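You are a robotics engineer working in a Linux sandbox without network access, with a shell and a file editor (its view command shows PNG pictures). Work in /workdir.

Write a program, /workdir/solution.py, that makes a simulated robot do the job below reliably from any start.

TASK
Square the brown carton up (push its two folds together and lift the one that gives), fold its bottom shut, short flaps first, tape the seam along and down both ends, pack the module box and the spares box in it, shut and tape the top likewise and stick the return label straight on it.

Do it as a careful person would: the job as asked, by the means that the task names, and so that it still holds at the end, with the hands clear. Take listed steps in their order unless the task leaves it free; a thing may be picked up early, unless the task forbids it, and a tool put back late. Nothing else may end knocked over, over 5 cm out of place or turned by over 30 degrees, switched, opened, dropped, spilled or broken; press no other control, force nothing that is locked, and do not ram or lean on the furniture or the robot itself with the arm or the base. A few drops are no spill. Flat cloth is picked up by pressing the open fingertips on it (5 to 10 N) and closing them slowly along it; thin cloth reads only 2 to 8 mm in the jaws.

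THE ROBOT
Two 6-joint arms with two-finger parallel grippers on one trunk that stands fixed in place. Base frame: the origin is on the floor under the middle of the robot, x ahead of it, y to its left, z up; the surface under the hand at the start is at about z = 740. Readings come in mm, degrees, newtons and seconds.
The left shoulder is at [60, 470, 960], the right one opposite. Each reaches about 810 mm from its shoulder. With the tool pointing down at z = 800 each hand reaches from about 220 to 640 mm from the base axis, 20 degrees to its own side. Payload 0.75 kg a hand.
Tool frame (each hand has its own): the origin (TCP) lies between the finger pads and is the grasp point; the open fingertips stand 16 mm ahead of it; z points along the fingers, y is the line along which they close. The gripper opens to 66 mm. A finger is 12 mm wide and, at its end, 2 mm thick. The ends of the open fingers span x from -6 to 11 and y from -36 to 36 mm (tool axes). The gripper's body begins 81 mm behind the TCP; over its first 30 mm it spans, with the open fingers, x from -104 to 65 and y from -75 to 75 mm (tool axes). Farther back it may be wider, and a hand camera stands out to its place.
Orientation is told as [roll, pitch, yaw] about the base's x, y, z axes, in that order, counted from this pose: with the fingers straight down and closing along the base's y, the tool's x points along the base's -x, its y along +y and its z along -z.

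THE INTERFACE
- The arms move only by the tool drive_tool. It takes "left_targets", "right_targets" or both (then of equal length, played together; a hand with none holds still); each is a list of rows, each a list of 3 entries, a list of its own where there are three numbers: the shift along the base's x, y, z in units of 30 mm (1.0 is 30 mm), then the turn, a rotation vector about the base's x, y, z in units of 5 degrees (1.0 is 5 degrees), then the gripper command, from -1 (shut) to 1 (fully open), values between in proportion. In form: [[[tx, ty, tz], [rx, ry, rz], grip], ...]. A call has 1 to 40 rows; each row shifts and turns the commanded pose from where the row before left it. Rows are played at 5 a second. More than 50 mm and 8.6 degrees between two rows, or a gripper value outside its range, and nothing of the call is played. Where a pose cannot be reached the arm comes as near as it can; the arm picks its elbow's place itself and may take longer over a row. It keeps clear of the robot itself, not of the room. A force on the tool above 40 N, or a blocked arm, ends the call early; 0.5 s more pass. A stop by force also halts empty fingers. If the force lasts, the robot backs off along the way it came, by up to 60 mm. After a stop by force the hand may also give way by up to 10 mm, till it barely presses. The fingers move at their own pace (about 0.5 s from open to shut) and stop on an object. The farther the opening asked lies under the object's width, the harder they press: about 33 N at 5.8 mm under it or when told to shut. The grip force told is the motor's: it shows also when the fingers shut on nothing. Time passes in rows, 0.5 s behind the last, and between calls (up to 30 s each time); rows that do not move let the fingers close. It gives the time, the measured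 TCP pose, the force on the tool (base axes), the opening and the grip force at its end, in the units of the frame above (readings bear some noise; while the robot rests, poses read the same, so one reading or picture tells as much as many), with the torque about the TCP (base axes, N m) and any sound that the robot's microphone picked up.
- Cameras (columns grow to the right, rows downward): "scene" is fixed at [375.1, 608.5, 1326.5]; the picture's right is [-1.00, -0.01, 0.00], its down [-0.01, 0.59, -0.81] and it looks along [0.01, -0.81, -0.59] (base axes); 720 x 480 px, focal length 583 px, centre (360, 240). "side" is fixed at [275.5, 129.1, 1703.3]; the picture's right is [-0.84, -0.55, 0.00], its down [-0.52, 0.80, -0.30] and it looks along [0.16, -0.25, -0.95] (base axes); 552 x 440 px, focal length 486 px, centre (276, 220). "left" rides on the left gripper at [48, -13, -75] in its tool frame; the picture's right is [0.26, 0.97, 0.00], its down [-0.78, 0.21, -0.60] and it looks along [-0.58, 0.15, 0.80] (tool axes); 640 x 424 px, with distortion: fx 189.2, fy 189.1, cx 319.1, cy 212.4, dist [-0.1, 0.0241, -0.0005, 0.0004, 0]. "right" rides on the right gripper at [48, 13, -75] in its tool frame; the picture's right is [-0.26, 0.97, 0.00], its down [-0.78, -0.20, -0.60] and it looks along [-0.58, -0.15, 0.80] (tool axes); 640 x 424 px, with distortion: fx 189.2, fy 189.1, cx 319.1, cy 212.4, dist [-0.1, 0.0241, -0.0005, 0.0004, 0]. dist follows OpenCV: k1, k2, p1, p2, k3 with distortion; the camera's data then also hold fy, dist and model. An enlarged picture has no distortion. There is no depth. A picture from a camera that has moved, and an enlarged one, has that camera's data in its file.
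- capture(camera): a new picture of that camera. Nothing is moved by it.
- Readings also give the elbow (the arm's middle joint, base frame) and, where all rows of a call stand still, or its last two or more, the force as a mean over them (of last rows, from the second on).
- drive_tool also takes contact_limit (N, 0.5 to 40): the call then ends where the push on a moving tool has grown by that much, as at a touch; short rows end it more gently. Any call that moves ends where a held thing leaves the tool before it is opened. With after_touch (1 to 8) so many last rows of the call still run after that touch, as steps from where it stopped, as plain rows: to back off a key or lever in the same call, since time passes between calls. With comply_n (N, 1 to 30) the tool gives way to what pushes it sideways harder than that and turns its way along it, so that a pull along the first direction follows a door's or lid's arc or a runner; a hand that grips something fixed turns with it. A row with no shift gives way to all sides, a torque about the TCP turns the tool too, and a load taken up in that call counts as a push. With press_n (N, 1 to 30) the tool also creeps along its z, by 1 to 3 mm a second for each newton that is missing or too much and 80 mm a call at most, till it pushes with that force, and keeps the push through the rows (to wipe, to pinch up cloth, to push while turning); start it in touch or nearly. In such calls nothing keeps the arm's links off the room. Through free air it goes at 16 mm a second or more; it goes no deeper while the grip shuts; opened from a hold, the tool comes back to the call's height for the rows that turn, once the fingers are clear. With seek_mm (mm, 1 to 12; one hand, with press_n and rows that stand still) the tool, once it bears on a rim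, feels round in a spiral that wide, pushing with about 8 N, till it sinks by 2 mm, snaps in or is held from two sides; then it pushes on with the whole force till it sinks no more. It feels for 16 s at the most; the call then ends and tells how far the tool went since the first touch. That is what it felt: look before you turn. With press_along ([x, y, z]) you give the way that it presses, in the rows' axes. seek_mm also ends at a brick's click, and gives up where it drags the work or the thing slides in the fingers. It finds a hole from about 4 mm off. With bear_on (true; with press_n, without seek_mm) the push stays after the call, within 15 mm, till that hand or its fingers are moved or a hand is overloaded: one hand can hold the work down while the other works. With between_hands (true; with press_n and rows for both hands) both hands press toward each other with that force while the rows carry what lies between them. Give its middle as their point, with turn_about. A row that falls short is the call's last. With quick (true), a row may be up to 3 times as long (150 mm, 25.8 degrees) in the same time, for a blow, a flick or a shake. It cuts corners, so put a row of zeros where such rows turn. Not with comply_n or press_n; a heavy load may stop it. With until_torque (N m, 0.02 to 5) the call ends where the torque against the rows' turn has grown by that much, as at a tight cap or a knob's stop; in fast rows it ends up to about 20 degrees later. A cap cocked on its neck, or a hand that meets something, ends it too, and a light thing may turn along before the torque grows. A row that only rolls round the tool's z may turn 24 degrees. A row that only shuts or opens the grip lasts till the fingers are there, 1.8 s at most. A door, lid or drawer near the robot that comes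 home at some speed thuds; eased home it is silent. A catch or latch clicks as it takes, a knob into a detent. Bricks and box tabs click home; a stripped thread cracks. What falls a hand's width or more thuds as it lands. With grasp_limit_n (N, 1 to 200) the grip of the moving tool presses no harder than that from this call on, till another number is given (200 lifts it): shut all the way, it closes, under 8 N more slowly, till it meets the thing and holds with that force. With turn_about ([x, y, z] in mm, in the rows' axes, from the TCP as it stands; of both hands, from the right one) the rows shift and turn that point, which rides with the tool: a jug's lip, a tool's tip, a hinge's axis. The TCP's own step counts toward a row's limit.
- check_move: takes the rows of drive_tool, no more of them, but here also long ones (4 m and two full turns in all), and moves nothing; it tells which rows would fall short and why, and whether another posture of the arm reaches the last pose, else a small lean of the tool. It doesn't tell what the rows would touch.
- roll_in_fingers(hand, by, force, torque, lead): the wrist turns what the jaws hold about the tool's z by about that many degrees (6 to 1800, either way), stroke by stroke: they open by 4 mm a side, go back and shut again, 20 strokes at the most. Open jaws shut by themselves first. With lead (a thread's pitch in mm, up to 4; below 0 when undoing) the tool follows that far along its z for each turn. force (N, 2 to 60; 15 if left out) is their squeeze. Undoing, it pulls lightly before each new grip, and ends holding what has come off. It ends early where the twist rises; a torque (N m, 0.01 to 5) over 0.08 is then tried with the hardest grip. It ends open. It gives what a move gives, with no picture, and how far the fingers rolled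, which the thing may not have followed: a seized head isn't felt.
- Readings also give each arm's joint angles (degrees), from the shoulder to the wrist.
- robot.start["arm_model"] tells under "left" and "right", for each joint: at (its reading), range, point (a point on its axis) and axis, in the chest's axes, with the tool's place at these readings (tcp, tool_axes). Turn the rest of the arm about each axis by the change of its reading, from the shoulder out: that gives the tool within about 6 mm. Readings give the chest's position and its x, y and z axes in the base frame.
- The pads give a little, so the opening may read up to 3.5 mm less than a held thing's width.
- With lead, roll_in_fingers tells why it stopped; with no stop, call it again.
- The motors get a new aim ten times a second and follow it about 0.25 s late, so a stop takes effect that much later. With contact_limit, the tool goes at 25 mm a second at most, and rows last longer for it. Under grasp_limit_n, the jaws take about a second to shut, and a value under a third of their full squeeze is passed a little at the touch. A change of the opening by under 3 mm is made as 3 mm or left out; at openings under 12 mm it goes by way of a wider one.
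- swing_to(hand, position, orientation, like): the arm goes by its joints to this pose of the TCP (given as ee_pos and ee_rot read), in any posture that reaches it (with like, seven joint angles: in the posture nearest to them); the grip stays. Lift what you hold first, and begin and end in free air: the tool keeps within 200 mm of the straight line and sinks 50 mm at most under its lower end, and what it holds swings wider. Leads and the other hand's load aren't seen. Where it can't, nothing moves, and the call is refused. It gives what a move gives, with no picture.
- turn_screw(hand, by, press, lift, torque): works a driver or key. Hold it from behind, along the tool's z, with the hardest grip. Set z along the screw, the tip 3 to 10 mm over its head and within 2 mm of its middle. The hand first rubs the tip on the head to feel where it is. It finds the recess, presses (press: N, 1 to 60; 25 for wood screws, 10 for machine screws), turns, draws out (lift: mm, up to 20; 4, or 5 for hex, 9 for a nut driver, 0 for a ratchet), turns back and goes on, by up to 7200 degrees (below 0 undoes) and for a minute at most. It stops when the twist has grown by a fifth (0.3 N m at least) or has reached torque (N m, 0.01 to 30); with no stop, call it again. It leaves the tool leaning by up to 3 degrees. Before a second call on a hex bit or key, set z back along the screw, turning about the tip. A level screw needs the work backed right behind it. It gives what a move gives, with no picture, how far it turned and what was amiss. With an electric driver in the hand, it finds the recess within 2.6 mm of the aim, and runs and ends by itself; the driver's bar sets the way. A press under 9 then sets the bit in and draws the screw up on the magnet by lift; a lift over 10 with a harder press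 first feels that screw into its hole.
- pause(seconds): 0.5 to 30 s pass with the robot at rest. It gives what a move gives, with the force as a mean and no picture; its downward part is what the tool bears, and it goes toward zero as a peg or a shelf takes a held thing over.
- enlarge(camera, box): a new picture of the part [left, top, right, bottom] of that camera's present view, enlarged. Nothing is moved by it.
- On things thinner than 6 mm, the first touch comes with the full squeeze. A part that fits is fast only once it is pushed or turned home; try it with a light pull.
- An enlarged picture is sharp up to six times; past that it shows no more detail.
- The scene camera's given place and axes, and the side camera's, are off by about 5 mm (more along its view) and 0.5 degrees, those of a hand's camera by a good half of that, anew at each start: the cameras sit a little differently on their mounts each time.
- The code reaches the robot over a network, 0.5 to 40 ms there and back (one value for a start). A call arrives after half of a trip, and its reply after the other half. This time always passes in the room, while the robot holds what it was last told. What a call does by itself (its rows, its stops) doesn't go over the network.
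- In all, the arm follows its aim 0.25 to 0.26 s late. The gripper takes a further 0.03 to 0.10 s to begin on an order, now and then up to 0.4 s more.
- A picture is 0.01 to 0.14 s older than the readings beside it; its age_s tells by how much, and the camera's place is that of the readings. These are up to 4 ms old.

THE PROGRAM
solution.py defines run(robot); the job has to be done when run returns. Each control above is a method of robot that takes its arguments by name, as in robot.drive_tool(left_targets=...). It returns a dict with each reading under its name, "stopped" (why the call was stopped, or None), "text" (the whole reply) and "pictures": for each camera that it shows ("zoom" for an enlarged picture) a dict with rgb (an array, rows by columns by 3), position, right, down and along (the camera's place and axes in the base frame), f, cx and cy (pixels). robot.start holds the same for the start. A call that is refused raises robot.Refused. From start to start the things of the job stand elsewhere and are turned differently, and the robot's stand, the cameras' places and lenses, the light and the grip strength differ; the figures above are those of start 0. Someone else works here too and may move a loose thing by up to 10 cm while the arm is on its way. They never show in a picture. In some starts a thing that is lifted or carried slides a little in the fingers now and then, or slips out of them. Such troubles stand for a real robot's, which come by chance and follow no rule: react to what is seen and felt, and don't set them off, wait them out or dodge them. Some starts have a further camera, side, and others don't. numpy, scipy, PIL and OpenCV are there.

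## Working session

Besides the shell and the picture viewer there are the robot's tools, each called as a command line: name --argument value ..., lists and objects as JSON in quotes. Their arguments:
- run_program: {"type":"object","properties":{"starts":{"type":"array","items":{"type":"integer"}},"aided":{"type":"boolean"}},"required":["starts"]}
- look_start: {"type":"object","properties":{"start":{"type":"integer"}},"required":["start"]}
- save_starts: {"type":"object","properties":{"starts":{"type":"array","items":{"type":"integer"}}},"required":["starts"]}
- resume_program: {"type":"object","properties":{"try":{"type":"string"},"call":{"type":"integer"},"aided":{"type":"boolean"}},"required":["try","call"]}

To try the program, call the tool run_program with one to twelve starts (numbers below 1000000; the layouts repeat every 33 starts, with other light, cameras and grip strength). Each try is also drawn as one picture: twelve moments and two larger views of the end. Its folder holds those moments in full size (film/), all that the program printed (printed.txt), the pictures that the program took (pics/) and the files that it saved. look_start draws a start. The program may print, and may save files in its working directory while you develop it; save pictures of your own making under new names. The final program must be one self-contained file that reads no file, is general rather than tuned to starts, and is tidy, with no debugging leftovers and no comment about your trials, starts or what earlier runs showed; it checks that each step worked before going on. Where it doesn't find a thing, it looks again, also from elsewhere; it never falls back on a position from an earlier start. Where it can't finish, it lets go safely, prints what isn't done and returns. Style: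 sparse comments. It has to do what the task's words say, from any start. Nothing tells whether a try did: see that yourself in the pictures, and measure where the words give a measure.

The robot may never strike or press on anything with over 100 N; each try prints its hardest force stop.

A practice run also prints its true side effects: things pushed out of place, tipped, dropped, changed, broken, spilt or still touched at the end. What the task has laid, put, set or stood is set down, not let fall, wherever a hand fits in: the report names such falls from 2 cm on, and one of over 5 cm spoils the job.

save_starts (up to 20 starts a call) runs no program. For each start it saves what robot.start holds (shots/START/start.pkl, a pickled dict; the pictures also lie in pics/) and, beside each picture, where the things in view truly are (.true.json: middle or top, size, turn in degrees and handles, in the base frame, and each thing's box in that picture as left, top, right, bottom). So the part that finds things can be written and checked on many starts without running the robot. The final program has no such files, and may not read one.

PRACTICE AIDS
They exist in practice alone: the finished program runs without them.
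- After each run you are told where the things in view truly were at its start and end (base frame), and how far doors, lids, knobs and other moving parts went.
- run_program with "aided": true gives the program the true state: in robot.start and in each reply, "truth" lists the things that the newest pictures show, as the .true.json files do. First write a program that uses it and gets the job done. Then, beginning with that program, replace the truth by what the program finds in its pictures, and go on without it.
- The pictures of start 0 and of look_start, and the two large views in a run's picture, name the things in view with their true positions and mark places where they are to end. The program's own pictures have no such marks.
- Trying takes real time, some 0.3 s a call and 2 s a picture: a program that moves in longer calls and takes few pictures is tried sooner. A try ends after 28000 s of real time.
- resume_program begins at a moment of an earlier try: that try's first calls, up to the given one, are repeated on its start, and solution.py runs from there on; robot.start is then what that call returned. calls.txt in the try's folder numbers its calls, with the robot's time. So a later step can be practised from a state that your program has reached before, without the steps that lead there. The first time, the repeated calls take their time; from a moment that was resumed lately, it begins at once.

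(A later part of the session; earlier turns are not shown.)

run_program --starts '[0,1,2,3]' --aided true

```text
start 0: the program ran to its end; ended at 540 s after 268 calls; force stops 0; side effects: none; picture: runs/096_start0/film.png
truly, at the start (base frame, mm): brown carton middle [447.0, -181.0, 742.0], turned -125.0 degrees; module box middle [360.0, -5.0, 755.0], turned -3.0 degrees; brown carton inside top [413.0, -157.0, 813.0], turned -125.0 degrees; spares box middle [361.0, 160.0, 756.0], turned 100.0 degrees; return label middle [484.0, 142.0, 815.0], turned -106.0 degrees; label feeder middle [516.0, 133.0, 777.0], turned -106.0 degrees; brown carton back bottom flap middle [298.0, -247.0, 751.0], turned to 0.0 degrees (shut 90.0, open 0.0); brown carton left bottom flap middle [399.0, -110.0, 748.0], turned to 0.0 degrees (shut 90.0, open 0.0); brown carton front bottom flap middle [379.0, -133.0, 742.0], turned to 0.0 degrees (shut 90.0, open 0.0); brown carton back wall middle [366.0, -295.0, 751.0], turned to 178.0 degrees (shut 90.0, open 0.0); brown carton left wall middle [464.0, -156.0, 748.0], turned to 2.0 degrees (shut 90.0, open 0.0); brown carton back top flap middle [435.0, -344.0, 751.0], turned to 0.0 degrees (shut 90.0, open 0.0); brown carton left top flap middle [530.0, -203.0, 748.0], turned to 0.0 degrees (shut 90.0, open 0.0); brown carton front top flap middle [515.0, -229.0, 742.0], turned to 0.0 degrees (shut 90.0, open 0.0); power socket middle [375.0, 310.0, 749.0], turned 3.0 degrees; guide pin middle [440.0, 310.0, 753.0], turned -87.0 degrees
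truly, at the end (base frame, mm): brown carton middle [356.0, -172.0, 742.0], turned -101.0 degrees; module box middle [274.0, 257.0, 755.0], turned -90.0 degrees; brown carton inside top [314.0, -164.0, 813.0], turned -101.0 degrees; spares box middle [361.0, 160.0, 756.0], turned 100.0 degrees; return label middle [484.0, 142.0, 815.0], turned -106.0 degrees; label feeder middle [516.0, 133.0, 777.0], turned -106.0 degrees; brown carton back wall middle [331.0, -304.0, 785.0], turned to 163.8 degrees (shut 90.0, open 0.0); blue tape gun middle [438.0, -524.0, 769.0], turned 11.0 degrees; brown carton back top flap middle [413.0, -320.0, 785.0], turned to 0.0 degrees (shut 90.0, open 0.0); brown carton right wall middle [324.0, -337.0, 761.0], turned to 16.2 degrees (shut 90.0, open 0.0); brown carton right top flap middle [403.0, -352.0, 761.0], turned to -0.0 degrees (shut 90.0, open 0.0); brown carton back bottom flap middle [248.0, -288.0, 785.0], turned to 0.0 degrees (shut 90.0, open 0.0); brown carton left bottom flap middle [283.0, -124.0, 765.0], turned to 0.4 degrees (shut 90.0, open 0.0); brown carton left wall middle [362.0, -139.0, 765.0], turned to 16.2 degrees (shut 90.0, open 0.0); brown carton right bottom flap middle [246.0, -322.0, 761.0], turned to -0.1 degrees (shut 90.0, open 0.0); brown carton left top flap middle [440.0, -154.0, 765.0], turned to 0.0 degrees (shut 90.0, open 0.0)
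truly, parts that move: brown carton back bottom flap turns from 90 (shut) to 0 (open) degrees: 0 at the start, 0 to 0 on the way, 0 at the end; brown carton left bottom flap turns from 90 (shut) to 0 (open) degrees: 0 at the start, 0 to 0.6 on the way, 0.4 at the end; brown carton front bottom flap turns from 90 (shut) to 0 (open) degrees: 0 at the start, -0.1 to 0.7 on the way, 0.7 at the end; brown carton back wall turns from 90 (shut) to 0 (open) degrees: 178 at the start, 128.5 to 178 on the way, 163.8 at the end; brown carton left wall turns from 90 (shut) to 0 (open) degrees: 2 at the start, 2 to 51.5 on the way, 16.2 at the end; brown carton back top flap turns from 90 (shut) to 0 (open) degrees: 0 at the start, 0 to 0 on the way, 0 at the end; brown carton left top flap turns from 90 (shut) to 0 (open) degrees: 0 at the start, 0 to 0 on the way, 0 at the end; brown carton front top flap turns from 90 (shut) to 0 (open) degrees: 0 at the start, 0 to 0.3 on the way, 0.3 at the end
[265] 1 the carton does not stay in one place
Not done 1

start 1: the program ran to its end; ended at 287 s after 176 calls; force stops 0; side effects: rc carton is still touched; rc carton back bottom is still touched; rc carton front bottom is still touched; picture: runs/096_start1/film.png
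truly, at the start (base frame, mm): brown carton middle [426.0, -99.0, 742.0], turned -57.0 degrees; module box middle [409.0, 139.0, 755.0], turned -25.0 degrees; brown carton inside top [390.0, -122.0, 813.0], turned -57.0 degrees; spares box middle [367.0, 277.0, 756.0], turned 149.0 degrees; return label middle [566.0, 150.0, 815.0], turned -96.0 degrees; brown carton left bottom flap middle [342.0, -118.0, 748.0], turned to 0.0 degrees (shut 90.0, open 0.0); brown carton front bottom flap middle [356.0, -145.0, 742.0], turned to 0.0 degrees (shut 90.0, open 0.0); brown carton left top flap middle [476.0, -30.0, 748.0], turned to 0.0 degrees (shut 90.0, open 0.0); brown carton left wall middle [409.0, -74.0, 748.0], turned to 2.0 degrees (shut 90.0, open 0.0); label feeder middle [598.0, 147.0, 777.0], turned -96.0 degrees; brown carton front top flap middle [496.0, -53.0, 742.0], turned to 0.0 degrees (shut 90.0, open 0.0); brown carton back bottom flap middle [432.0, -262.0, 751.0], turned to 0.0 degrees (shut 90.0, open 0.0); brown carton back wall middle [503.0, -216.0, 751.0], turned to 178.0 degrees (shut 90.0, open 0.0); brown carton right bottom flap middle [452.0, -285.0, 744.0], turned to -0.0 degrees (shut 90.0, open 0.0); power socket middle [425.0, 410.0, 749.0], turned 3.0 degrees; brown carton right wall middle [519.0, -241.0, 744.0], turned to 2.0 degrees (shut 90.0, open 0.0)
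truly, at the end (base frame, mm): brown carton middle [398.0, -243.0, 859.0], turned 35.0 degrees; module box middle [488.0, 254.0, 755.0], turned -112.0 degrees; brown carton inside top [357.0, -185.0, 901.0], turned 35.0 degrees; spares box middle [367.0, 277.0, 756.0], turned 149.0 degrees; return label middle [566.0, 150.0, 815.0], turned -96.0 degrees; brown carton back bottom flap middle [428.0, -101.0, 943.0], turned to -6.8 degrees (shut 90.0, open 0.0); brown carton front bottom flap middle [398.0, -244.0, 943.0], turned to -0.4 degrees (shut 90.0, open 0.0); brown carton back wall middle [430.0, -105.0, 859.0], turned to 139.0 degrees (shut 90.0, open 0.0); brown carton right bottom flap middle [497.0, -117.0, 939.0], turned to 1.4 degrees (shut 90.0, open 0.0); brown carton right wall middle [498.0, -117.0, 859.0], turned to 41.0 degrees (shut 90.0, open 0.0); brown carton left bottom flap middle [331.0, -231.0, 939.0], turned to 1.3 degrees (shut 90.0, open 0.0); brown carton left wall middle [330.0, -231.0, 859.0], turned to 41.0 degrees (shut 90.0, open 0.0); brown carton front top flap middle [398.0, -244.0, 775.0], turned to -0.1 degrees (shut 90.0, open 0.0); brown carton back top flap middle [431.0, -106.0, 775.0], turned to 2.8 degrees (shut 90.0, open 0.0); brown carton right top flap middle [498.0, -117.0, 779.0], turned to -0.0 degrees (shut 90.0, open 0.0); brown carton left top flap middle [330.0, -231.0, 779.0], turned to 0.0 degrees (shut 90.0, open 0.0)
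truly, parts that move: brown carton left bottom flap turns from 90 (shut) to 0 (open) degrees: 0 at the start, 0 to 10.5 on the way, 1.3 at the end; brown carton front bottom flap turns from 90 (shut) to 0 (open) degrees: 0 at the start, -0.6 to 0 on the way, -0.4 at the end; brown carton left top flap turns from 90 (shut) to 0 (open) degrees: 0 at the start, 0 to 0 on the way, 0 at the end; brown carton left wall turns from 90 (shut) to 0 (open) degrees: 2 at the start, 2 to 135 on the way, 41 at the end; brown carton front top flap turns from 90 (shut) to 0 (open) degrees: 0 at the start, -0.1 to 0.6 on the way, -0.1 at the end; brown carton back bottom flap turns from 90 (shut) to 0 (open) degrees: 0 at the start, -6.8 to 0.4 on the way, -6.8 at the end; brown carton back wall turns from 90 (shut) to 0 (open) degrees: 178 at the start, 45 to 178 on the way, 139 at the end; brown carton right bottom flap turns from 90 (shut) to 0 (open) degrees: -0 at the start, -0 to 9.6 on the way, 1.4 at the end
[173] 3 the card is not between the fingers
Not done 3

start 2: the program ran to its end; ended at 103 s after 41 calls; force stops 0; side effects: rc module is still touched; picture: runs/096_start2/film.png
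truly, at the start (base frame, mm): brown carton middle [378.0, -168.0, 742.0], turned -40.0 degrees; module box middle [423.0, 44.0, 755.0], turned 16.0 degrees; brown carton inside top [351.0, -201.0, 813.0], turned -40.0 degrees; spares box middle [375.0, 216.0, 756.0], turned -129.0 degrees; return label middle [575.0, 125.0, 815.0], turned -97.0 degrees; brown carton left wall middle [355.0, -149.0, 748.0], turned to 2.0 degrees (shut 90.0, open 0.0); brown carton left bottom flap middle [303.0, -211.0, 748.0], turned to 0.0 degrees (shut 90.0, open 0.0); brown carton front bottom flap middle [324.0, -233.0, 742.0], turned to 0.0 degrees (shut 90.0, open 0.0); brown carton left top flap middle [406.0, -88.0, 748.0], turned to 0.0 degrees (shut 90.0, open 0.0); brown carton front top flap middle [431.0, -104.0, 742.0], turned to 0.0 degrees (shut 90.0, open 0.0); brown carton back wall middle [485.0, -258.0, 751.0], turned to 178.0 degrees (shut 90.0, open 0.0); label feeder middle [608.0, 121.0, 777.0], turned -97.0 degrees; brown carton back bottom flap middle [432.0, -322.0, 751.0], turned to 0.0 degrees (shut 90.0, open 0.0); brown carton back top flap middle [539.0, -193.0, 751.0], turned to 0.0 degrees (shut 90.0, open 0.0); power socket middle [375.0, 360.0, 749.0], turned 3.0 degrees; guide pin middle [440.0, 360.0, 753.0], turned -87.0 degrees
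truly, at the end (base frame, mm): brown carton middle [378.0, -168.0, 742.0], turned -40.0 degrees; module box middle [368.0, 13.0, 755.0], turned 11.0 degrees; brown carton inside top [351.0, -201.0, 813.0], turned -40.0 degrees; spares box middle [375.0, 216.0, 756.0], turned -129.0 degrees; return label middle [575.0, 125.0, 815.0], turned -97.0 degrees; brown carton left top flap middle [406.0, -88.0, 748.0], turned to 0.0 degrees (shut 90.0, open 0.0); brown carton front top flap middle [431.0, -104.0, 742.0], turned to 0.0 degrees (shut 90.0, open 0.0); label feeder middle [608.0, 121.0, 777.0], turned -97.0 degrees; brown carton left wall middle [355.0, -149.0, 748.0], turned to 2.0 degrees (shut 90.0, open 0.0); brown carton back top flap middle [539.0, -193.0, 751.0], turned to 0.0 degrees (shut 90.0, open 0.0); brown carton left bottom flap middle [303.0, -211.0, 748.0], turned to 0.0 degrees (shut 90.0, open 0.0); brown carton front bottom flap middle [324.0, -233.0, 742.0], turned to 0.0 degrees (shut 90.0, open 0.0); brown carton right top flap middle [559.0, -216.0, 744.0], turned to -0.0 degrees (shut 90.0, open 0.0); brown carton back wall middle [485.0, -258.0, 751.0], turned to 178.0 degrees (shut 90.0, open 0.0); guide pin middle [440.0, 360.0, 753.0], turned -87.0 degrees; power socket middle [375.0, 360.0, 749.0], turned 3.0 degrees
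truly, parts that move: brown carton left wall turns from 90 (shut) to 0 (open) degrees: 2 at the start, 2 to 2 on the way, 2 at the end; brown carton left bottom flap turns from 90 (shut) to 0 (open) degrees: 0 at the start, 0 to 0 on the way, 0 at the end; brown carton front bottom flap turns from 90 (shut) to 0 (open) degrees: 0 at the start, 0 to 0 on the way, 0 at the end; brown carton left top flap turns from 90 (shut) to 0 (open) degrees: 0 at the start, 0 to 0 on the way, 0 at the end; brown carton front top flap turns from 90 (shut) to 0 (open) degrees: 0 at the start, 0 to 0 on the way, 0 at the end; brown carton back wall turns from 90 (shut) to 0 (open) degrees: 178 at the start, 178 to 178 on the way, 178 at the end; brown carton back bottom flap turns from 90 (shut) to 0 (open) degrees: 0 at the start, 0 to 0 on the way, 0 at the end; brown carton back top flap turns from 90 (shut) to 0 (open) degrees: 0 at the start, 0 to 0 on the way, 0 at the end
[38] 1 the module box is not between the fingers
Not done 1

start 3: the program ran to its end; ended at 222 s after 176 calls; force stops 0; side effects: none; picture: runs/096_start3/film.png
truly, at the start (base frame, mm): brown carton middle [384.0, -143.0, 742.0], turned -80.0 degrees; module box middle [240.0, 130.0, 755.0], turned -74.0 degrees; brown carton inside top [342.0, -151.0, 813.0], turned -80.0 degrees; spares box middle [359.0, 167.0, 756.0], turned -24.0 degrees; return label middle [470.0, 93.0, 815.0], turned -104.0 degrees; label feeder middle [502.0, 85.0, 777.0], turned -104.0 degrees; brown carton left bottom flap middle [300.0, -128.0, 748.0], turned to 0.0 degrees (shut 90.0, open 0.0); brown carton front bottom flap middle [301.0, -158.0, 742.0], turned to 0.0 degrees (shut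 90.0, open 0.0); brown carton left wall middle [378.0, -114.0, 748.0], turned to 2.0 degrees (shut 90.0, open 0.0); brown carton left top flap middle [457.0, -100.0, 748.0], turned to 0.0 degrees (shut 90.0, open 0.0); brown carton back bottom flap middle [326.0, -296.0, 751.0], turned to 0.0 degrees (shut 90.0, open 0.0); brown carton back wall middle [409.0, -281.0, 751.0], turned to 178.0 degrees (shut 90.0, open 0.0); brown carton front top flap middle [466.0, -128.0, 742.0], turned to 0.0 degrees (shut 90.0, open 0.0); brown carton back top flap middle [491.0, -266.0, 751.0], turned to 0.0 degrees (shut 90.0, open 0.0); power socket middle [325.0, 360.0, 749.0], turned 3.0 degrees; guide pin middle [390.0, 360.0, 753.0], turned -87.0 degrees
truly, at the end (base frame, mm): brown carton middle [309.0, -209.0, 742.0], turned -97.0 degrees; module box middle [240.0, 130.0, 755.0], turned -74.0 degrees; brown carton inside top [267.0, -205.0, 813.0], turned -97.0 degrees; spares box middle [359.0, 167.0, 756.0], turned -24.0 degrees; return label middle [470.0, 93.0, 815.0], turned -104.0 degrees; brown carton left wall middle [312.0, -180.0, 748.0], turned to 2.0 degrees (shut 90.0, open 0.0); brown carton right wall middle [289.0, -379.0, 744.0], turned to 2.0 degrees (shut 90.0, open 0.0); brown carton left bottom flap middle [233.0, -170.0, 748.0], turned to 0.0 degrees (shut 90.0, open 0.0); brown carton left top flap middle [392.0, -189.0, 748.0], turned to -0.6 degrees (shut 90.0, open 0.0); brown carton back wall middle [292.0, -348.0, 751.0], turned to 178.0 degrees (shut 90.0, open 0.0); brown carton right bottom flap middle [209.0, -369.0, 744.0], turned to 0.3 degrees (shut 90.0, open 0.0); brown carton front bottom flap middle [225.0, -200.0, 742.0], turned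 to 0.0 degrees (shut 90.0, open 0.0); brown carton back top flap middle [376.0, -358.0, 750.0], turned to 0.1 degrees (shut 90.0, open 0.0); brown carton back bottom flap middle [209.0, -339.0, 750.0], turned to 0.2 degrees (shut 90.0, open 0.0); brown carton front top flap middle [392.0, -219.0, 742.0], turned to 0.7 degrees (shut 90.0, open 0.0); blue tape gun middle [436.0, -499.0, 769.0], turned 6.0 degrees
truly, parts that move: brown carton left bottom flap turns from 90 (shut) to 0 (open) degrees: 0 at the start, 0 to 0 on the way, 0 at the end; brown carton front bottom flap turns from 90 (shut) to 0 (open) degrees: 0 at the start, 0 to 0 on the way, 0 at the end; brown carton left wall turns from 90 (shut) to 0 (open) degrees: 2 at the start, 2 to 2 on the way, 2 at the end; brown carton left top flap turns from 90 (shut) to 0 (open) degrees: 0 at the start, -0.6 to 0 on the way, -0.6 at the end; brown carton back bottom flap turns from 90 (shut) to 0 (open) degrees: 0 at the start, 0 to 0.2 on the way, 0.2 at the end; brown carton back wall turns from 90 (shut) to 0 (open) degrees: 178 at the start, 178 to 178 on the way, 178 at the end; brown carton front top flap turns from 90 (shut) to 0 (open) degrees: 0 at the start, 0 to 0.7 on the way, 0.7 at the end; brown carton back top flap turns from 90 (shut) to 0 (open) degrees: 0 at the start, 0 to 0.1 on the way, 0.1 at the end
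[173] 1 the carton has moved
Not done 1
```

```bash
cd /workdir; grep -n "STEP\|MARK\|SEE\|TROUBLE" runs/096_start0/log.txt | cut -d: -f2- | cut -c1-170; W=150 ./L 096_start0 98 150
```

```text
[0] STEP 0 finding the things
[26] STEP 1 squaring the carton up
[31] SEE module box [364 -5 -3] m0.97 n165 err [4 0 0] z755 t0
[48] SEE module box [278 258 -91] m0.95 n105 err [4 1 -1] z755 t0
[56] SEE carton [452 -181 -124] m0.89 n171 err [5 -0 1] z740 a2 up1.00
[69] SEE carton [365 -171 -102] m0.92 n192 err [3 -3 1] z740 a2 up1.00
[74] SEE carton [365 -170 -102] m0.92 n133 err [4 -2 1] z740 a2 up1.00
[75] MARK open_folds
[119] SEE carton lying [365 -170 -102 60 0 0 0 0] m0.46 n62 LOST err [2 -8 -1 8 0 0 0 0] z746 a52 up1.00
[125] SEE carton [365 -170 -102] m0.41 n61 LOST err [10 1 -1] z740 a16 up1.00
[129] SEE carton [365 -170 -102] m0.42 n102 LOST err [10 1 -1] z740 a16 up1.00
[157] SEE carton [365 -171 -98] m0.58 n454 err [9 1 3] z740 a16 up1.00
[161] SEE carton [365 -171 -98] m0.39 n65 LOST err [9 1 3] z740 a16 up1.00
[165] SEE carton [365 -171 -98] m0.42 n103 LOST err [9 1 3] z740 a16 up1.00
[193] SEE carton [364 -171 -98] m0.59 n461 err [9 1 3] z740 a16 up1.00
[197] SEE carton [364 -171 -98] m0.41 n64 LOST err [9 1 3] z740 a16 up1.00
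[201] SEE carton [364 -171 -98] m0.42 n103 LOST err [9 1 3] z740 a16 up1.00
[229] SEE carton [365 -171 -98] m0.58 n458 err [9 1 3] z740 a16 up1.00
[233] SEE carton [365 -171 -98] m0.38 n58 LOST err [9 1 3] z740 a16 up1.00
[237] SEE carton [365 -171 -98] m0.42 n102 LOST err [9 1 3] z740 a16 up1.00
[265] SEE carton [365 -171 -97] m0.58 n458 err [9 1 3] z740 a16 up1.00
[265] TROUBLE the carton does not stay in one place square_up:1391 approach:1287
[268] MARK let_go
[98]  true [346 -237 746] yaw-103 rise0 a2
[99] open_f:1410 r [312 -408 746] e[-2 1 -1] F[0 0 4]
[100]  true [346 -237 746] yaw-103 rise0 a2
[101] open_f:1410 r [316 -410 748] e[2 -1 1] F[-1 0 -5]
[102]  true [346 -237 746] yaw-103 rise0 a2
[103] open_f:1410 r [314 -410 747] e[-1 -1 -1] F[1 -1 3]
[104]  true [346 -237 746] yaw-103 rise0 a2
[105] open_f:1411 r [315 -403 746] e[-1 -1 -1] F[2 -2 4]
[106]  true [346 -235 746] yaw-103 rise0 a2
[107] open_f:1412 l [388 -63 740] e[0 1 0] F[5 -2 2] | r [313 -397 746] e[-3 4 -1] 1d F[2 -3 1]
[108]  true [347 -231 746] yaw-102 rise0 a2
[109] open_f:1413 r [315 -396 767] e[-1 2 1] 1d F[4 -4 -9]
[110]  true [349 -230 756] yaw-102 rise3 a2
[111] open_f:1414 l [388 -62 740] e[0 1 0] F[2 6 4] | r [314 -394 769] e[-3 4 4] 1d F[-1 -11 1]
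[112]  true [348 -229 757] yaw-102 rise1 a9
[113] open_f:1415 l [385 -64 741] e[-3 -1 0] F[-1 7 3] | r [313 -393 799] e[-3 6 2] 1d F[-2 -1 -7]
[114]  true [346 -229 772] yaw-102 rise7 a6
[115] open_f:1416 l [387 -62 740] e[-1 2 0] F[1 0 1] | r [330 -341 869] e[1 -2 0] F[-1 -4 -5]
[116]  true [355 -202 807] yaw-101 rise3 a52
[119] SEE carton lying [365 -170 -102 60 0 0 0 0] m0.46 n62 LOST err [2 -8 -1 8 0 0 0 0] z746 a52 up1.00
[120] open_f:1420 l [390 -49 823] e[0 4 -7] 1d F[8 -10 -5] | r [314 -417 881] e[1 -2 1] F[1 0 -6]
[121]  true [343 -238 763] yaw-101 rise0 a16
[122] square:1391 l [390 -49 824] e[-1 4 -6] 1d F[5 -6 -4] | r [309 -424 828] e[-2 0 -2] 1d F[1 0 5]
[125] SEE carton [365 -170 -102] m0.41 n61 LOST err [10 1 -1] z740 a16 up1.00
[126] square:1391 l [302 -124 939] e[-1 -1 -5] F[2 -4 -4] | r [253 -316 946] e[0 0 2] F[6 3 3]
[129] SEE carton [365 -170 -102] m0.42 n102 LOST err [10 1 -1] z740 a16 up1.00
```

```bash
cd /workdir; grep -n "STEP\|MARK\|SEE\|TROUBLE" runs/096_start1/log.txt | cut -d: -f2- | cut -c1-170; W=150 ./L 096_start1 84 175 | grep -v SEE
```

```text
[0] STEP 0 finding the things
[26] STEP 1 squaring the carton up
[32] SEE module box [405 141 -25] m0.97 n159 err [-4 2 0] z755 t0
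[48] SEE module box [484 257 -112] m0.96 n129 err [-4 3 -0] z755 t0
[54] SEE carton [422 -101 -55] m0.84 n141 err [-4 -1 2] z740 a2 up1.00
[65] SEE carton [376 -27 -72] m0.93 n169 err [-4 -1 2] z740 a2 up1.00
[70] SEE carton [377 -24 -72] m0.89 n121 err [-3 1 1] z740 a2 up1.00
[71] MARK open_folds
[117] SEE carton lying [377 -10 -73 56 0 0 0 0] m0.56 n2 err [0 8 0 2 0 0 0 0] z744 a54 up1.00
[131] STEP 2 standing it on end
[135] SEE carton lying [377 -24 -72 76 0 0 0 0] m0.81 n172 err [-4 2 0 0 0 0 0 0] z740 a76 up1.00
[140] SEE carton lying [377 -24 -72 76 0 0 0 0] m0.83 n156 err [-3 2 0 0 0 0 0 0] z740 a76 up1.00
[154] SEE carton inverted [426 -178 -47 77 2 2 1 3] m0.87 n222 err [-3 2 1 0 2 2 0 3] z859 up-1.000
[154] STEP 3 shutting and taping its bottom
[154] MARK shut
[159] SEE carton inverted [426 -177 -47 77 -0 0 4 6] m0.78 n182 err [-2 3 1 0 -0 0 3 6] z859 up-1.000
[169] SEE carton inverted [426 -177 -47 88 -0 100 4 100] m0.24 n61 LOST err [12 -3 -82 47 -0 99 10 99] z859 up-1.000
[173] TROUBLE the card is not between the fingers seal:1569 g:1850 shut:1485 pinch:1603
[176] MARK let_go
[84] <genex:1407 l [343 77 741] e[0 -2 1] 1d F[-2 2 5]
[85] <genex:1407 l [343 77 739] e[0 -3 1] F[-6 6 8]
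[86] <genex:1407 l [343 77 740] e[0 -2 4] F[-7 8 11]
[87] <genex:1407 r [455 -265 745] e[0 1 2] F[-6 -1 4]
[88] <genex:1407 r [455 -265 743] e[0 1 2] F[-5 -1 4]
[89] <genex:1407 r [455 -265 741] e[0 1 2] F[-8 -3 4]
[90] <genex:1407 r [455 -265 740] e[0 1 2] F[-8 -2 5]
[91] <genex:1407 r [455 -265 740] e[0 1 3] F[-11 -3 7]
[92] <genex:1407 r [455 -265 740] e[0 1 5] F[-11 -3 9]
[93] open_f:1408 l [343 77 740] e[0 -3 1] F[6 -4 -3] | r [453 -261 748] e[0 0 0] F[11 2 -8]
[94]  true [400 -92 746] yaw-73 rise0 a2
[95] open_f:1409 r [451 -257 748] e[-1 -1 1] F[8 1 -4]
[96]  true [400 -92 746] yaw-73 rise0 a2
[97] open_f:1410 r [453 -255 748] e[1 1 1] F[-7 -2 4]
[98]  true [400 -92 746] yaw-73 rise0 a2
[99] open_f:1410 r [452 -255 748] e[0 1 1] F[3 1 2]
[100]  true [400 -92 746] yaw-73 rise0 a2
[101] open_f:1410 r [452 -256 747] e[0 0 0] F[-11 -2 4]
[102]  true [400 -92 746] yaw-73 rise0 a2
[103] open_f:1411 r [450 -249 747] e[0 0 0] F[0 -2 2]
[104]  true [399 -89 746] yaw-73 rise0 a2
[105] open_f:1412 l [342 78 740] e[-1 -2 1] F[0 4 0] | r [449 -245 747] e[0 4 0] F[4 -5 1]
[106]  true [397 -86 746] yaw-73 rise0 a2
[107] open_f:1413 r [447 -245 763] e[-2 1 -2] 1d F[12 -3 -8]
[108]  true [396 -85 754] yaw-73 rise3 a2
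[109] open_f:1414 l [343 79 740] e[0 0 1] F[-3 7 3] | r [444 -244 765] e[-5 2 0] 1d F[10 -10 -1]
[110]  true [395 -84 755] yaw-74 rise2 a5
[111] open_f:1415 l [343 79 740] e[0 0 1] 1d F[-1 5 2] | r [443 -239 795] e[-5 7 -2] 1d F[1 -4 -7]
[112]  true [394 -82 770] yaw-74 rise5 a10
[113] open_f:1416 l [344 80 740] e[1 1 1] F[1 0 0] | r [429 -188 865] e[-1 0 -3] 1d F[8 -1 -4]
[114]  true [388 -56 805] yaw-74 rise2 a54
[118] open_f:1422 l [344 81 741] e[1 1 1] F[-2 5 16] | r [407 -120 883] e[0 1 -1] F[2 -2 -3]
[119]  true [379 -20 814] yaw-73 rise-1 a87
[120] open_f:1424 r [408 -122 883] e[0 -2 -1] 1d F[-2 -2 8]
[121]  true [380 -22 814] yaw-73 rise-1 a86
[122] open_f:1425 l [312 176 931] e[0 0 2] F[0 0 -6]
[123]  true [380 -22 814] yaw-73 rise0 a84
[124] open_f:1427 r [389 -60 874] e[0 4 3] F[-7 -4 9]
[125]  true [370 10 808] yaw-73 rise0 a112
[126] open_f:1428 r [375 -24 844] e[-2 1 0] F[-8 -7 7]
[127]  true [365 23 793] yaw-73 rise0 a135
[128] open_f:1429 r [434 -207 850] e[-2 -1 -2] 1d F[3 1 3]
[129]  true [385 -42 812] yaw-73 rise0 a76
[130] open_f:1430 r [444 -236 938] e[-1 -1 -5] 1d F[0 0 -5]
[131]  true [385 -42 812] yaw-73 rise0 a76
[131] STEP 2 standing it on end
[132] stand:1436 l [313 83 1009] e[0 0 -1] F[-2 6 -2] | r [308 -122 1010] e[0 2 -1] F[6 8 3]
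[136] stand:1438 r [308 -122 1010] e[0 2 0] F[6 7 0] o
[137] stand:1439 l [316 66 1010] e[1 -1 0] F[-4 7 -2] | r [259 -94 964] e[-1 2 0] F[1 0 4] o
[141] stand:1439 r [259 -94 964] e[-1 2 0] F[-1 0 4] o
[142] stand:1440 r [267 -92 903] e[-1 2 1] F[0 2 4] o
[143] stand:1441 r [268 -94 902] e[0 0 -1] F[0 2 3] o
[144] stand:1442 r [377 -59 901] e[0 0 0] F[-2 -6 5] o
[145] pinch:1601 r [377 -58 901] e[0 1 0] F[-3 -4 4] w2.5
[146] stand:1445 r [491 -143 907] e[-1 -2 0] F[-16 -12 -4] w2.5
[147] stand:1447 r [490 -143 893] e[-1 -1 1] 1d F[2 2 4] w2.5
[148] stand:1448 r [490 -142 893] e[-2 -1 1] 1d F[2 2 0] w22.7
[149] stand:1449 r [490 -143 998] e[-2 -2 1] 1d F[-17 -11 -7] w22.7
[150] stand:1451 r [331 -255 1058] e[-1 0 0] F[6 4 3] w22.7
[151] stand:1451 l [369 -69 1059] e[1 1 1] F[-10 18 -8]
[154] STEP 3 shutting and taping its bottom
[154] MARK shut
[155] shut:1466 l [369 -69 1060] e[1 0 2] F[-7 15 -7] | r [330 -255 1058] e[-1 0 0] F[4 2 0] o
[156] shut:1467 l [314 -115 1026] e[-1 0 0] F[1 -2 4] | r [482 -243 1008] e[1 -1 0] F[-7 -3 -2] o
[160] shut:1467 l [314 -116 1022] e[-1 -1 -4] F[7 -18 6] | r [482 -243 1008] e[1 -2 0] F[-12 -6 -5] o
[161] shut:1467 l [314 -115 959] e[-2 0 3] F[0 -2 4] | r [482 -242 958] e[1 -2 1] F[2 0 5] o
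[162] shut:1470 l [323 -125 961] e[-2 1 2] F[-6 16 -3] | r [475 -233 957] e[2 -1 -2] F[15 8 1] o
[163] shut:1471 l [335 -136 962] e[0 0 4] 1d F[-7 17 -2] | r [461 -218 956] e[-2 4 -2] 1d F[18 6 2] o
[164] shut:1472 l [352 -149 879] e[-1 6 -18] 2d F[8 -21 -3] | r [433 -191 890] e[-1 -1 -3] 1d F[3 2 5] o
[165] shut:1474 r [431 -189 888] e[7 -10 0] 1d F[6 -2 12] o
[166] shut:1475 l [326 -125 999] e[1 0 -5] F[6 -16 1] | r [428 -182 888] e[4 -3 0] 1d F[0 -2 11] o
[170] shut:1482 l [392 -44 1003] e[0 0 -3] F[6 -15 2]
[171] shut:1483 l [392 -44 1003] e[0 1 -2] 1d F[7 -14 1] w35.9
[172] shut:1484 l [423 -72 954] e[0 1 1] F[-7 11 0] w35.9
[173] pinch:1601 l [423 -73 955] e[0 0 2] 1d F[-5 8 0]
[173] TROUBLE the card is not between the fingers seal:1569 g:1850 shut:1485 pinch:1603
```

View /workdir/runs/096_start1/film.png

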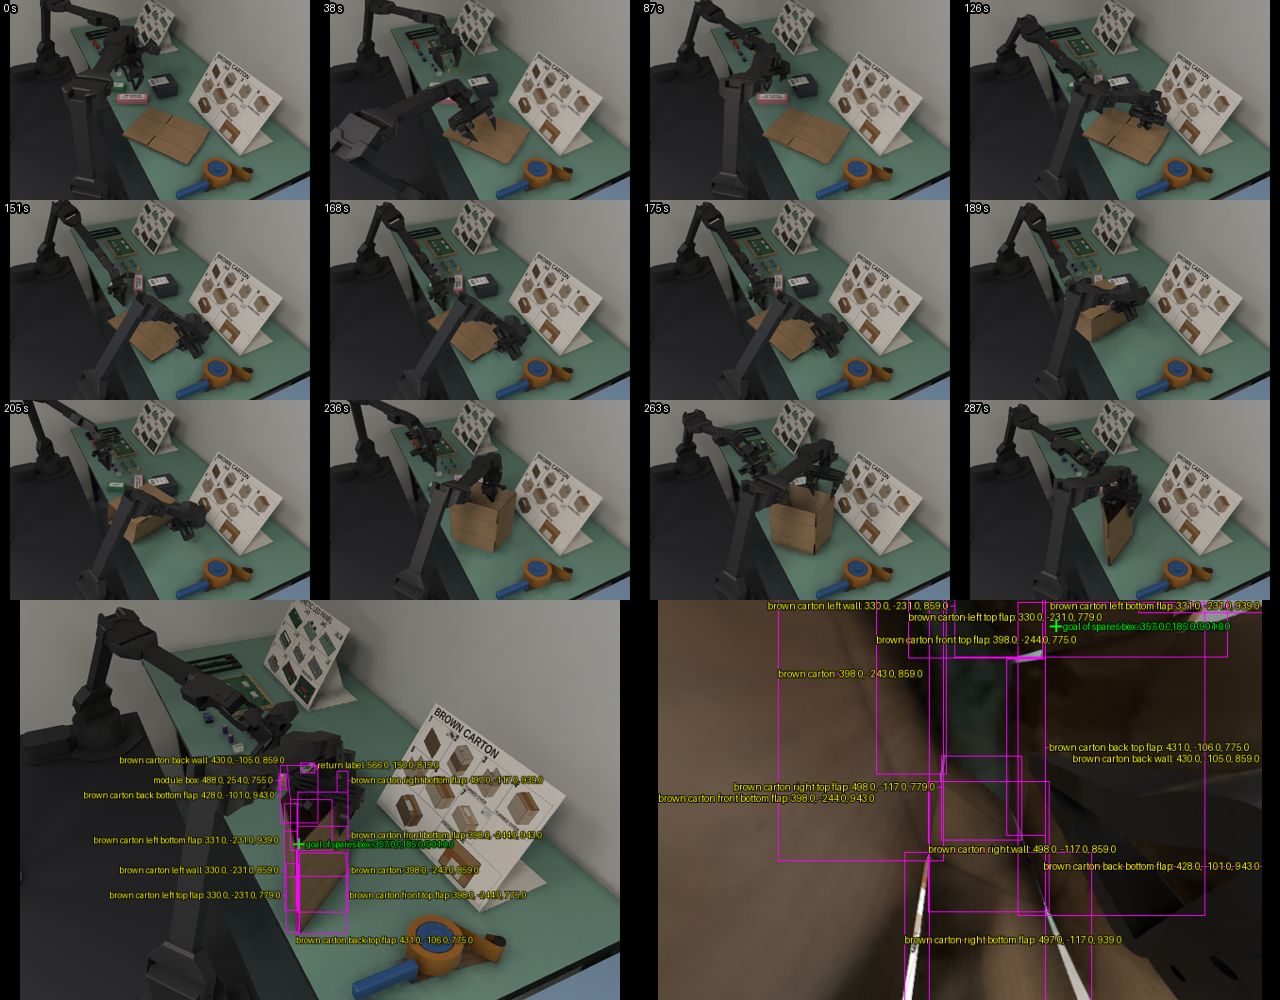

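```bash
cd /workdir; W=150 ./L 096_start2 26 41; grep -n "STEP\|MARK\|SEE\|TROUBLE" runs/096_start3/log.txt | cut -d: -f2- | cut -c1-150; W=150 ./L 096_start3 52 92 | grep -v "SEE"
```

```text
[26] STEP 1 squaring the carton up
[27] carry:1313 l [356 56 977] e[1 -1 5] 1d F[3 -4 -1] o
[28] carry:1314 l [409 52 867] e[-22 5 38] 52d F[-10 11 0] o
[29] carry:1314 l [432 46 831] e[1 -1 2] F[-13 15 0] o
[30] carry:1314 r [373 -75 951] e[-2 0 -2] F[-4 -4 1] o
[33] SEE module box [417 42 -164] m0.97 n150 err [-6 -2 0] z755 t0
[34] carry:1314 l [433 46 831] e[2 0 2] F[-1 0 2] o
[35] carry:1316 l [431 48 784] e[0 2 2] F[0 0 5] o
[36] carry:1317 l [431 45 781] e[-1 -1 -1] F[-12 13 2] o
[37] carry:1318 l [432 44 769] e[1 -2 15] 1d F[-5 4 22] o
[38] carry:1319 l [437 46 769] e[6 0 15] 1d F[-5 6 19]
[38] TROUBLE the module box is not between the fingers square_up:1387 make_room:1380 clear_away:1358 park:1350 carry:1321
[41] MARK let_go
[0] STEP 0 finding the things
[26] STEP 1 squaring the carton up
[31] SEE carton [383 -145 -79] m0.87 n153 err [-1 -1 1] z740 a2 up1.00
[42] SEE carton [326 -184 -98] m0.90 n128 err [-2 -2 2] z740 a2 up1.00
[49] SEE carton [325 -183 -98] m0.86 n97 err [-3 -1 2] z740 a2 up1.00
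[62] SEE carton [331 -186 -105] m0.88 n128 err [-3 -2 2] z740 a2 up1.00
[67] SEE carton [337 -185 -107] m0.90 n126 err [2 -1 -0] z740 a2 up1.00
[68] MARK open_folds
[107] SEE carton lying [337 -185 -107 60 0 0 0 0] m0.24 n46 LOST err [16 8 -5 58 0 0 0 0] z740 a2 up1.00
[113] SEE carton [323 -196 -102] m0.88 n122 err [2 -2 0] z740 a2 up1.00
[117] SEE carton [323 -195 -102] m0.90 n120 err [3 -1 -0] z740 a2 up1.00
[118] MARK open_folds
[162] SEE carton lying [323 -195 -102 60 0 0 0 0] m0.29 n59 LOST err [15 15 -6 58 0 0 0 0] z740 a2 up1.00
[168] SEE carton [311 -211 -96] m0.88 n113 err [2 -2 0] z740 a2 up1.00
[172] SEE carton [311 -210 -97] m0.90 n118 err [2 -1 0] z740 a2 up1.00
[173] TROUBLE the carton has moved square_up:1393
[176] MARK let_go
[52] drag:1364 l [313 -137 759] e[2 -1 7] F[-5 11 10] | r [300 -359 753] e[-1 -3 0] 1d F[-7 -4 16]
[53] drag:1365 l [313 -138 759] e[2 -2 7] 1d F[2 -3 13] | r [301 -359 753] e[0 -3 0] 1d F[-6 -6 20]
[54] drag:1367 l [313 -136 759] e[2 0 0] F[3 -13 -1] | r [301 -359 753] e[0 -3 0] 1d F[-3 -1 16]
[55] drag:1368 l [325 -133 758] e[10 4 -1] 1d F[-8 13 7] | r [288 -356 754] e[1 -1 1] F[6 -2 1]
[56] drag:1369 l [324 -132 812] e[-1 1 -7] 1d F[-1 0 -7] | r [290 -356 814] e[3 0 0] 1d F[-1 0 -3]
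[57] drag:1371 r [352 -347 831] e[0 1 -1] F[1 -1 -2]
[58] drag:1371 hop r [374 -364 887] e[23 -16 55] 17d F[1 -2 -4]
[59] drag:1371 l [268 -137 939] e[-1 -2 -5] 1d F[3 -11 -3] | r [214 -333 944] e[-1 2 0] F[4 4 2]
[63] square:1389 l [268 -137 941] e[-1 -3 -3] F[7 -19 2] | r [214 -334 944] e[-1 1 0] F[4 3 1]
[64] square:1391 l [363 -68 830] e[1 1 0] F[-8 10 2] | r [265 -437 830] e[0 1 0] F[6 -4 -5]
[68] square:1391 l [372 -69 832] e[1 1 2] F[-12 15 1] | r [263 -435 830] e[1 -1 0] 1d F[6 -4 -4]
[68] MARK open_folds
[69] open_f:1404 l [367 -79 770] e[-1 1 2] F[-10 14 4] | r [260 -430 761] e[-3 0 -1] 1d F[-2 0 4]
[70]  true [314 -251 746] yaw-107 rise0 a2
[71] open_f:1405 l [368 -81 769] e[0 -1 1] F[-7 10 4] | r [265 -431 763] e[2 -1 1] 1d F[1 -3 -6]
[72]  true [314 -251 746] yaw-107 rise0 a2
[73] open_f:1405 l [368 -81 767] e[0 -1 -1] F[-11 14 4] | r [261 -430 761] e[-2 1 -1] 1d F[-3 2 3]
[74]  true [314 -251 746] yaw-107 rise0 a2
[75] open_f:1405 l [367 -80 767] e[-1 0 -1] F[1 -1 -3] | r [265 -431 763] e[2 0 1] F[-1 0 -7]
[76]  true [314 -251 746] yaw-107 rise0 a2
[77] open_f:1406 l [368 -82 744] e[0 -1 0] 1d F[-10 14 4] | r [266 -429 744] e[2 0 0] F[-3 1 6]
[78]  true [314 -251 746] yaw-107 rise0 a2
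[79] <genex:1407 l [368 -82 744] e[0 -2 2] F[-8 9 5]
[80] <genex:1407 l [369 -83 744] e[1 -2 3] F[-4 6 4]
[81] <genex:1407 r [266 -429 742] e[3 -1 0] F[-2 0 2]
[82] <genex:1407 r [267 -430 742] e[4 -1 1] F[-1 1 5]
[83] <genex:1407 r [267 -429 740] e[3 -1 0] F[-5 -1 13]
[84] <genex:1407 r [267 -429 740] e[3 -1 2] F[-6 -4 24]
[85] open_f:1408 l [369 -82 741] e[1 -2 -2] F[5 -8 2] | r [266 -424 749] e[1 0 1] F[4 -4 -9]
[86]  true [314 -251 746] yaw-107 rise0 a2
[87] open_f:1409 r [268 -419 748] e[1 0 1] 1d F[2 -2 4]
[88]  true [314 -251 746] yaw-107 rise0 a2
[89] open_f:1410 r [267 -418 746] e[0 0 -1] F[-4 0 6]
[90]  true [314 -251 746] yaw-107 rise0 a2
[91] open_f:1410 r [267 -419 748] e[0 0 0] F[4 -1 -10]
[92]  true [314 -251 746] yaw-107 rise0 a2
```

```bash
cd /workdir; W=150 ./L 096_start3 93 109;  W=150 ./L 096_start3 128 160 | awk '/true/{printf " %s\n", substr($0, index($0,"true")); next} {printf "%s", $0} /genex/{print ""}'
```

```text
[93] open_f:1411 r [269 -411 748] e[1 0 1] F[4 -4 -8]
[94]  true [315 -248 746] yaw-107 rise0 a2
[95] open_f:1412 l [369 -82 741] e[1 -1 -2] F[4 -2 4] | r [268 -409 750] e[0 2 3] F[0 -4 0]
[96]  true [315 -246 747] yaw-107 rise0 a2
[97] open_f:1413 r [270 -408 766] e[1 0 1] 1d F[2 -8 -9]
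[98]  true [316 -245 755] yaw-107 rise3 a2
[99] open_f:1414 l [370 -80 741] e[2 1 -2] F[2 10 5] | r [270 -405 769] e[0 3 4] 1d F[-2 -13 -4]
[100]  true [317 -243 756] yaw-107 rise3 a2
[101] open_f:1415 l [349 -91 741] e[-19 -10 -2] 2d F[2 -3 3] | r [266 -401 799] e[-3 7 2] 2d F[0 1 -8]
[102]  true [306 -262 746] yaw-102 rise0 a2
[103] open_f:1416 l [350 -91 741] e[-18 -10 -2] 2d F[8 -14 2] | r [286 -348 870] e[-1 2 2] 1d F[2 -2 -5]
[104]  true [306 -262 746] yaw-102 rise0 a2
[107] SEE carton lying [337 -185 -107 60 0 0 0 0] m0.24 n46 LOST err [16 8 -5 58 0 0 0 0] z740 a2 up1.00
[108] open_f:1420 l [373 -67 824] e[2 3 -10] 1d F[2 -2 -6] | r [266 -424 883] e[1 0 -1] F[2 1 -7]
[109]  true [306 -262 746] yaw-102 rise0 a2
 true [306 -262 746] yaw-102 rise0 a2
[129] <genex:1407 l [347 -91 749] e[1 -3 6] F[-8 11 5]
[130] <genex:1407 l [347 -91 747] e[1 -3 6] F[-7 9 5]
[131] <genex:1407 l [347 -91 745] e[0 -3 6] F[-7 10 4]
[132] <genex:1407 l [347 -91 744] e[0 -3 6] F[-8 12 5]
[133] <genex:1407 l [347 -91 742] e[1 -3 6] F[-8 11 4]
[134] <genex:1407 l [348 -92 743] e[1 -4 8] 1d F[-3 5 2]
[135] <genex:1407 r [271 -442 741] e[2 1 -1] F[-4 1 5]
[136] <genex:1407 r [271 -442 740] e[2 1 -1] F[-3 0 5]
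[137] <genex:1407 r [271 -442 740] e[2 1 0] F[-6 -2 15]
[138] open_f:1408 l [347 -89 741] e[0 -1 -1] F[1 -2 0] | r [272 -438 748] e[2 1 0] 1d F[3 -2 -9] true [306 -262 746] yaw-102 rise0 a2
[140] open_f:1409 r [273 -432 748] e[2 1 1] 1d F[0 -2 4] true [306 -262 746] yaw-102 rise0 a2
[142] open_f:1410 r [269 -432 745] e[-2 1 -2] 1d F[-1 1 2] true [306 -262 746] yaw-102 rise0 a2
[144] open_f:1410 r [270 -433 747] e[-1 0 -1] F[2 0 -8] true [306 -262 746] yaw-102 rise0 a2
[146] open_f:1410 r [271 -433 747] e[0 0 0] F[1 -1 -7] true [306 -262 746] yaw-102 rise0 a2
[148] open_f:1411 r [275 -426 748] e[2 -1 1] F[2 -2 -6] true [306 -260 746] yaw-102 rise0 a2
[150] open_f:1412 l [346 -88 741] e[-1 0 -1] F[9 -8 1] | r [274 -423 750] e[1 3 2] 1d F[3 -5 -7] true [307 -256 746] yaw-102 rise0 a2
[152] open_f:1413 r [274 -418 768] e[0 5 2] 1d F[5 -1 -9] true [307 -257 746] yaw-102 rise0 a2
[154] open_f:1414 l [313 -106 743] e[-34 -18 1] 3d F[-4 8 0] | r [270 -403 773] e[-3 20 8] 4d F[2 -1 -5] true [301 -279 746] yaw-97 rise0 a2
[156] open_f:1415 l [330 -97 742] e[-16 -8 -1] 2d F[5 -9 -1] | r [275 -418 800] e[1 5 3] 1d F[-1 2 -8] true [301 -279 746] yaw-97 rise0 a2
[158] open_f:1416 l [336 -93 741] e[-11 -4 -1] 1d F[1 -4 -2] | r [284 -360 869] e[-2 3 1] 1d F[0 -1 -7] true [301 -279 746] yaw-97 rise0 a2
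```

```bash
cd /workdir; cat dev/dry.py; ls /tmp/*.pkl /workdir/*.pkl 2>/dev/null | head
```

```text
# usage: dry.py run call : dry run of solution.py from that moment (reach and joint limits only)
import sys,pickle,os,traceback
os.makedirs('/tmp/dry',exist_ok=True); os.chdir('/tmp/dry')
g={}; exec(open('/workdir/solution.py').read(),g); globals().update(g)
if sys.argv[1].isdigit():
    start=pickle.load(open(f'/workdir/shots/{sys.argv[1]}/start.pkl','rb')); truth={}
    import glob
    for f in glob.glob(f'/workdir/shots/{sys.argv[1]}/pics/*.true.json'): truth.update({t['name']:t for t in json.load(open(f))['things']})
else:
    L=[e for e in pickle.load(open(f'/workdir/runs/{sys.argv[1]}/log.pkl','rb')) if e['n']<=int(sys.argv[2])]
    start=dict(L[-1]['r']); truth={}
    for e in L: truth.update({t['name']:t for t in e['r'].get('truth',[])})
    start['pictures']=pickle.load(open(f"/workdir/shots/{sys.argv[1].split('start')[1]}/start.pkl",'rb'))['pictures']
class R: pass
r=R(); r.start=start
def call(s,name,**k):
    s.n+=1; o=dict(s.last); o['stopped']=None; o['truth']=list(truth.values())
    for h in HANDS:
        q=np.delete(A(k['like']),2) if k.get('hand')==h and 'like' in k else s.q[h]-s.dq[h]; T=fk(h,q)
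        o[h+'_ee_pos']=T[:3,3]; o[h+'_ee_rot']=Rot.from_matrix(T[:3,:3]@DOWN).as_euler('xyz',degrees=True); o[h+'_joint angles']=np.insert(q,2,0)
        o[h+'_gripper_width']=33*(1+s.grip[h])
    o['pictures']={'x':start['pictures']['scene']}
    s.last=o; return o
Bot.call=call; Bot.save=lambda s:None
n=[0]
def say(s,*a):
    if str(a[0]) in('LIMIT','swing','HIT','BRANCH','hop') and n[0]<25: n[0]+=1; print(f'[{s.n}]',*a)
Bot.say=say
try: g['run'](r); print('dry ok')
except Exception as e: print(''.join(traceback.format_exc().splitlines(True)[3:]))
/tmp/cal.pkl
/tmp/cal0.pkl
/tmp/cal11.pkl
/tmp/cal16.pkl
/tmp/cal19.pkl
/tmp/cal2.pkl
/tmp/cal24.pkl
/tmp/cal27.pkl
/tmp/cal3.pkl
/tmp/cal5.pkl
```

```bash
cd /workdir; ls shots | wc -l; ls -t /tmp/*.py | head -20 | tr '\n' ' '; cat dev/lay.py | head -40; grep -l "plan_squaring" /tmp/*.py dev/*.py
```

```text
40
/tmp/a.py /tmp/e.py /tmp/x.py /tmp/t.py /tmp/sub.py /tmp/an_sv.py import json,glob,numpy as np,cv2
def lay(s):
    t={}
    for f in glob.glob(f'/workdir/shots/{s}/pics/*.true.json'): t.update({x['name']:x for x in json.load(open(f))['things']})
    return t
if __name__=='__main__':
    ims=[]
    for s in range(33):
        t=lay(s); im=np.full((150,270,3),255,np.uint8)
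        P=lambda p:np.c_[(500-np.array(p)[:,1])*.2,(850-np.array(p)[:,0])*.2].astype(np.int32)
        def rect(c,yaw,x0,x1,y0,y1,col):
            a=np.radians(yaw);R=np.array([[np.cos(a),-np.sin(a)],[np.sin(a),np.cos(a)]])
            cv2.fillPoly(im,[P(np.array([[x0,y0],[x1,y0],[x1,y1],[x0,y1]])@R.T+c[:2])],col)
        for x in (200,300,400,500,600): cv2.line(im,(0,int((850-x)*.2)),(270,int((850-x)*.2)),(225,225,225))
        for y in (0,-470,470): cv2.line(im,(int((500-y)*.2),0),(int((500-y)*.2),150),(225,225,225))
        for n,x in t.items():
            if n=='brown carton': rect(x['centre'],x['yaw'],-103,243,-119,119,(90,140,190))
            elif 'carton' not in n and 'size' in x and 'label'!=n[-5:]:
                col={'module box':(180,140,230),'spares box':(60,160,60),'label feeder':(50,50,50),'blue tape gun':(220,120,30),'leaflet':(170,170,170)}.get(n,(0,0,255))
                rect(x['centre'],x['yaw'],-x['size'][0]/2,x['size'][0]/2,-x['size'][1]/2,x['size'][1]/2,col)
        cv2.putText(im,str(s),(2,14),0,.5,(0,0,0)); cv2.rectangle(im,(0,0),(269,149),(0,0,0)); ims.append(im)
    ims+=[ims[0]*0]*2
    cv2.imwrite('/tmp/m.png',np.vstack([np.hstack(ims[i:i+5]) for i in range(0,35,5)]))
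dev/p1.py
```

```bash
cd /workdir; cat dev/p1.py; sed -n 1,30p dev/p2.py | cut -c1-220
```

```text
exec(open('off.py').read())
for s in map(int, sys.argv[1:]):
    X, _, front, H = pickle.load(open(f'/tmp/cal{s}.pkl', 'rb')); T = make(); H[:, GRID[0, :, 1] < -500] = 0
    for th, x in zip(T, X): th.x = x
    flat, module, spares, gun, feeder = T; t0 = time.time()
    st = A([np.clip(front + 170, 380, 430), -178, -46]); room = Room(H, [gun, feeder])
    for slack in (0, 3, 6):
        r = plan_squaring(flat, [module, spares], room, front, st, slack)
        if r: break
    if not r: print(s, 'none'); continue
    x, clouds = r; P = np.vstack(clouds[-3:])
    print(s, 'slack', slack, 'from', flat.x.round(), 'to', x.round(), 'room', room(P).min(), f'{time.time() - t0:.0f}s', 'gun', ease('right', reaching_gun(gun.pose())))
exec(open('off.py').read())
ims = []
for s in map(int, sys.argv[1:]):
    X, _, front, H = pickle.load(open(f'/tmp/cal{s}.pkl', 'rb')); T = make(); H[:, GRID[0, :, 1] < -500] = 0
    for th, x in zip(T, X): th.x = x
    flat, module, spares, gun, feeder = T
    station = A([np.clip(front + 170, 380, 430), -178, -46]); room = Room(H, [gun, feeder])
    C0, slab = flat.pose(), cloud(flat.local, 15)
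    tubes = [Tube('lying', [0, 0, 0], a) for a in (45, 90, 135)]
    hands = [low(hand_cloud(way), 130) for way in squaring(np.eye(4)).values()]
    parts = hands + [low(np.vstack([slab] + [cloud(t.faces(t.x), 20) - BENCH * EZ for t in tubes]), 130)]
    X = np.vstack([flat.x, places(np.arange(280, 500, 15), np.arange(-230, 61, 15), np.arange(-125, -34, 7.5))])
    X = X[(spread_out(X, A([[-110, 0, 0], [255, 0, 0]]))[..., 0].min(1) > front + 30) & (X[:, 0] + 70 * cd(X[:, 2]) > front + 95)]
    clear = A([room(P).min() for x in np.array_split(X, 40) for P in spread_out(x, np.vstack(parts))])
    print(s, front, flat.x, len(X), (clear >= 10).sum())
    X = X[clear >= 10]
    near = room(at(C0, slab)).clip(0, 10) - 5
    from collections import Counter
    why = Counter()
    for x in X[::3]:
        C, tube = place(x), Tube('lying', x, 80)
        swept = A([at(blend(C0, C, s), slab) for s in np.linspace(0, 1, 9)])
        way, path = standing(tube, station); carried = tube_cloud(tube, path)
        why[((room(swept) < near).any(), spare(squaring(C)) < 8, ease('right', way)[0] <= 8, room(carried).min() <= 10, room(hand_cloud(way, 66)).min() <= 10, spare(dragging(C0, C)) <= 4)] += 1
    for k, v in why.most_common(): print(A(k).astype(int), v)
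    im = cv2.applyColorMap(np.clip(np.sqrt(H) * 15, 0, 255).astype(np.uint8), cv2.COLORMAP_JET)[..., ::-1].copy(); im[H == 0] = 255; im[GRID[..., 0] < front] = 190
    im = cv2.resize(im, None, fx=2, fy=2, interpolation=cv2.INTER_NEAREST)
    for th, xx, c in [(t, t.x, (0, 0, 0)) for t in T]:
        for f in th.faces(xx): cv2.polylines(im, [((f[:, :2] - GRID[0, 0]) / CELL * 2)[:, ::-1].astype(np.int32)], True, c)
    for x in X: cv2.circle(im, tuple(((x[:2] - GRID[0, 0]) / CELL * 2)[::-1].astype(int)), 1, (255, 0, 0), -1)
```

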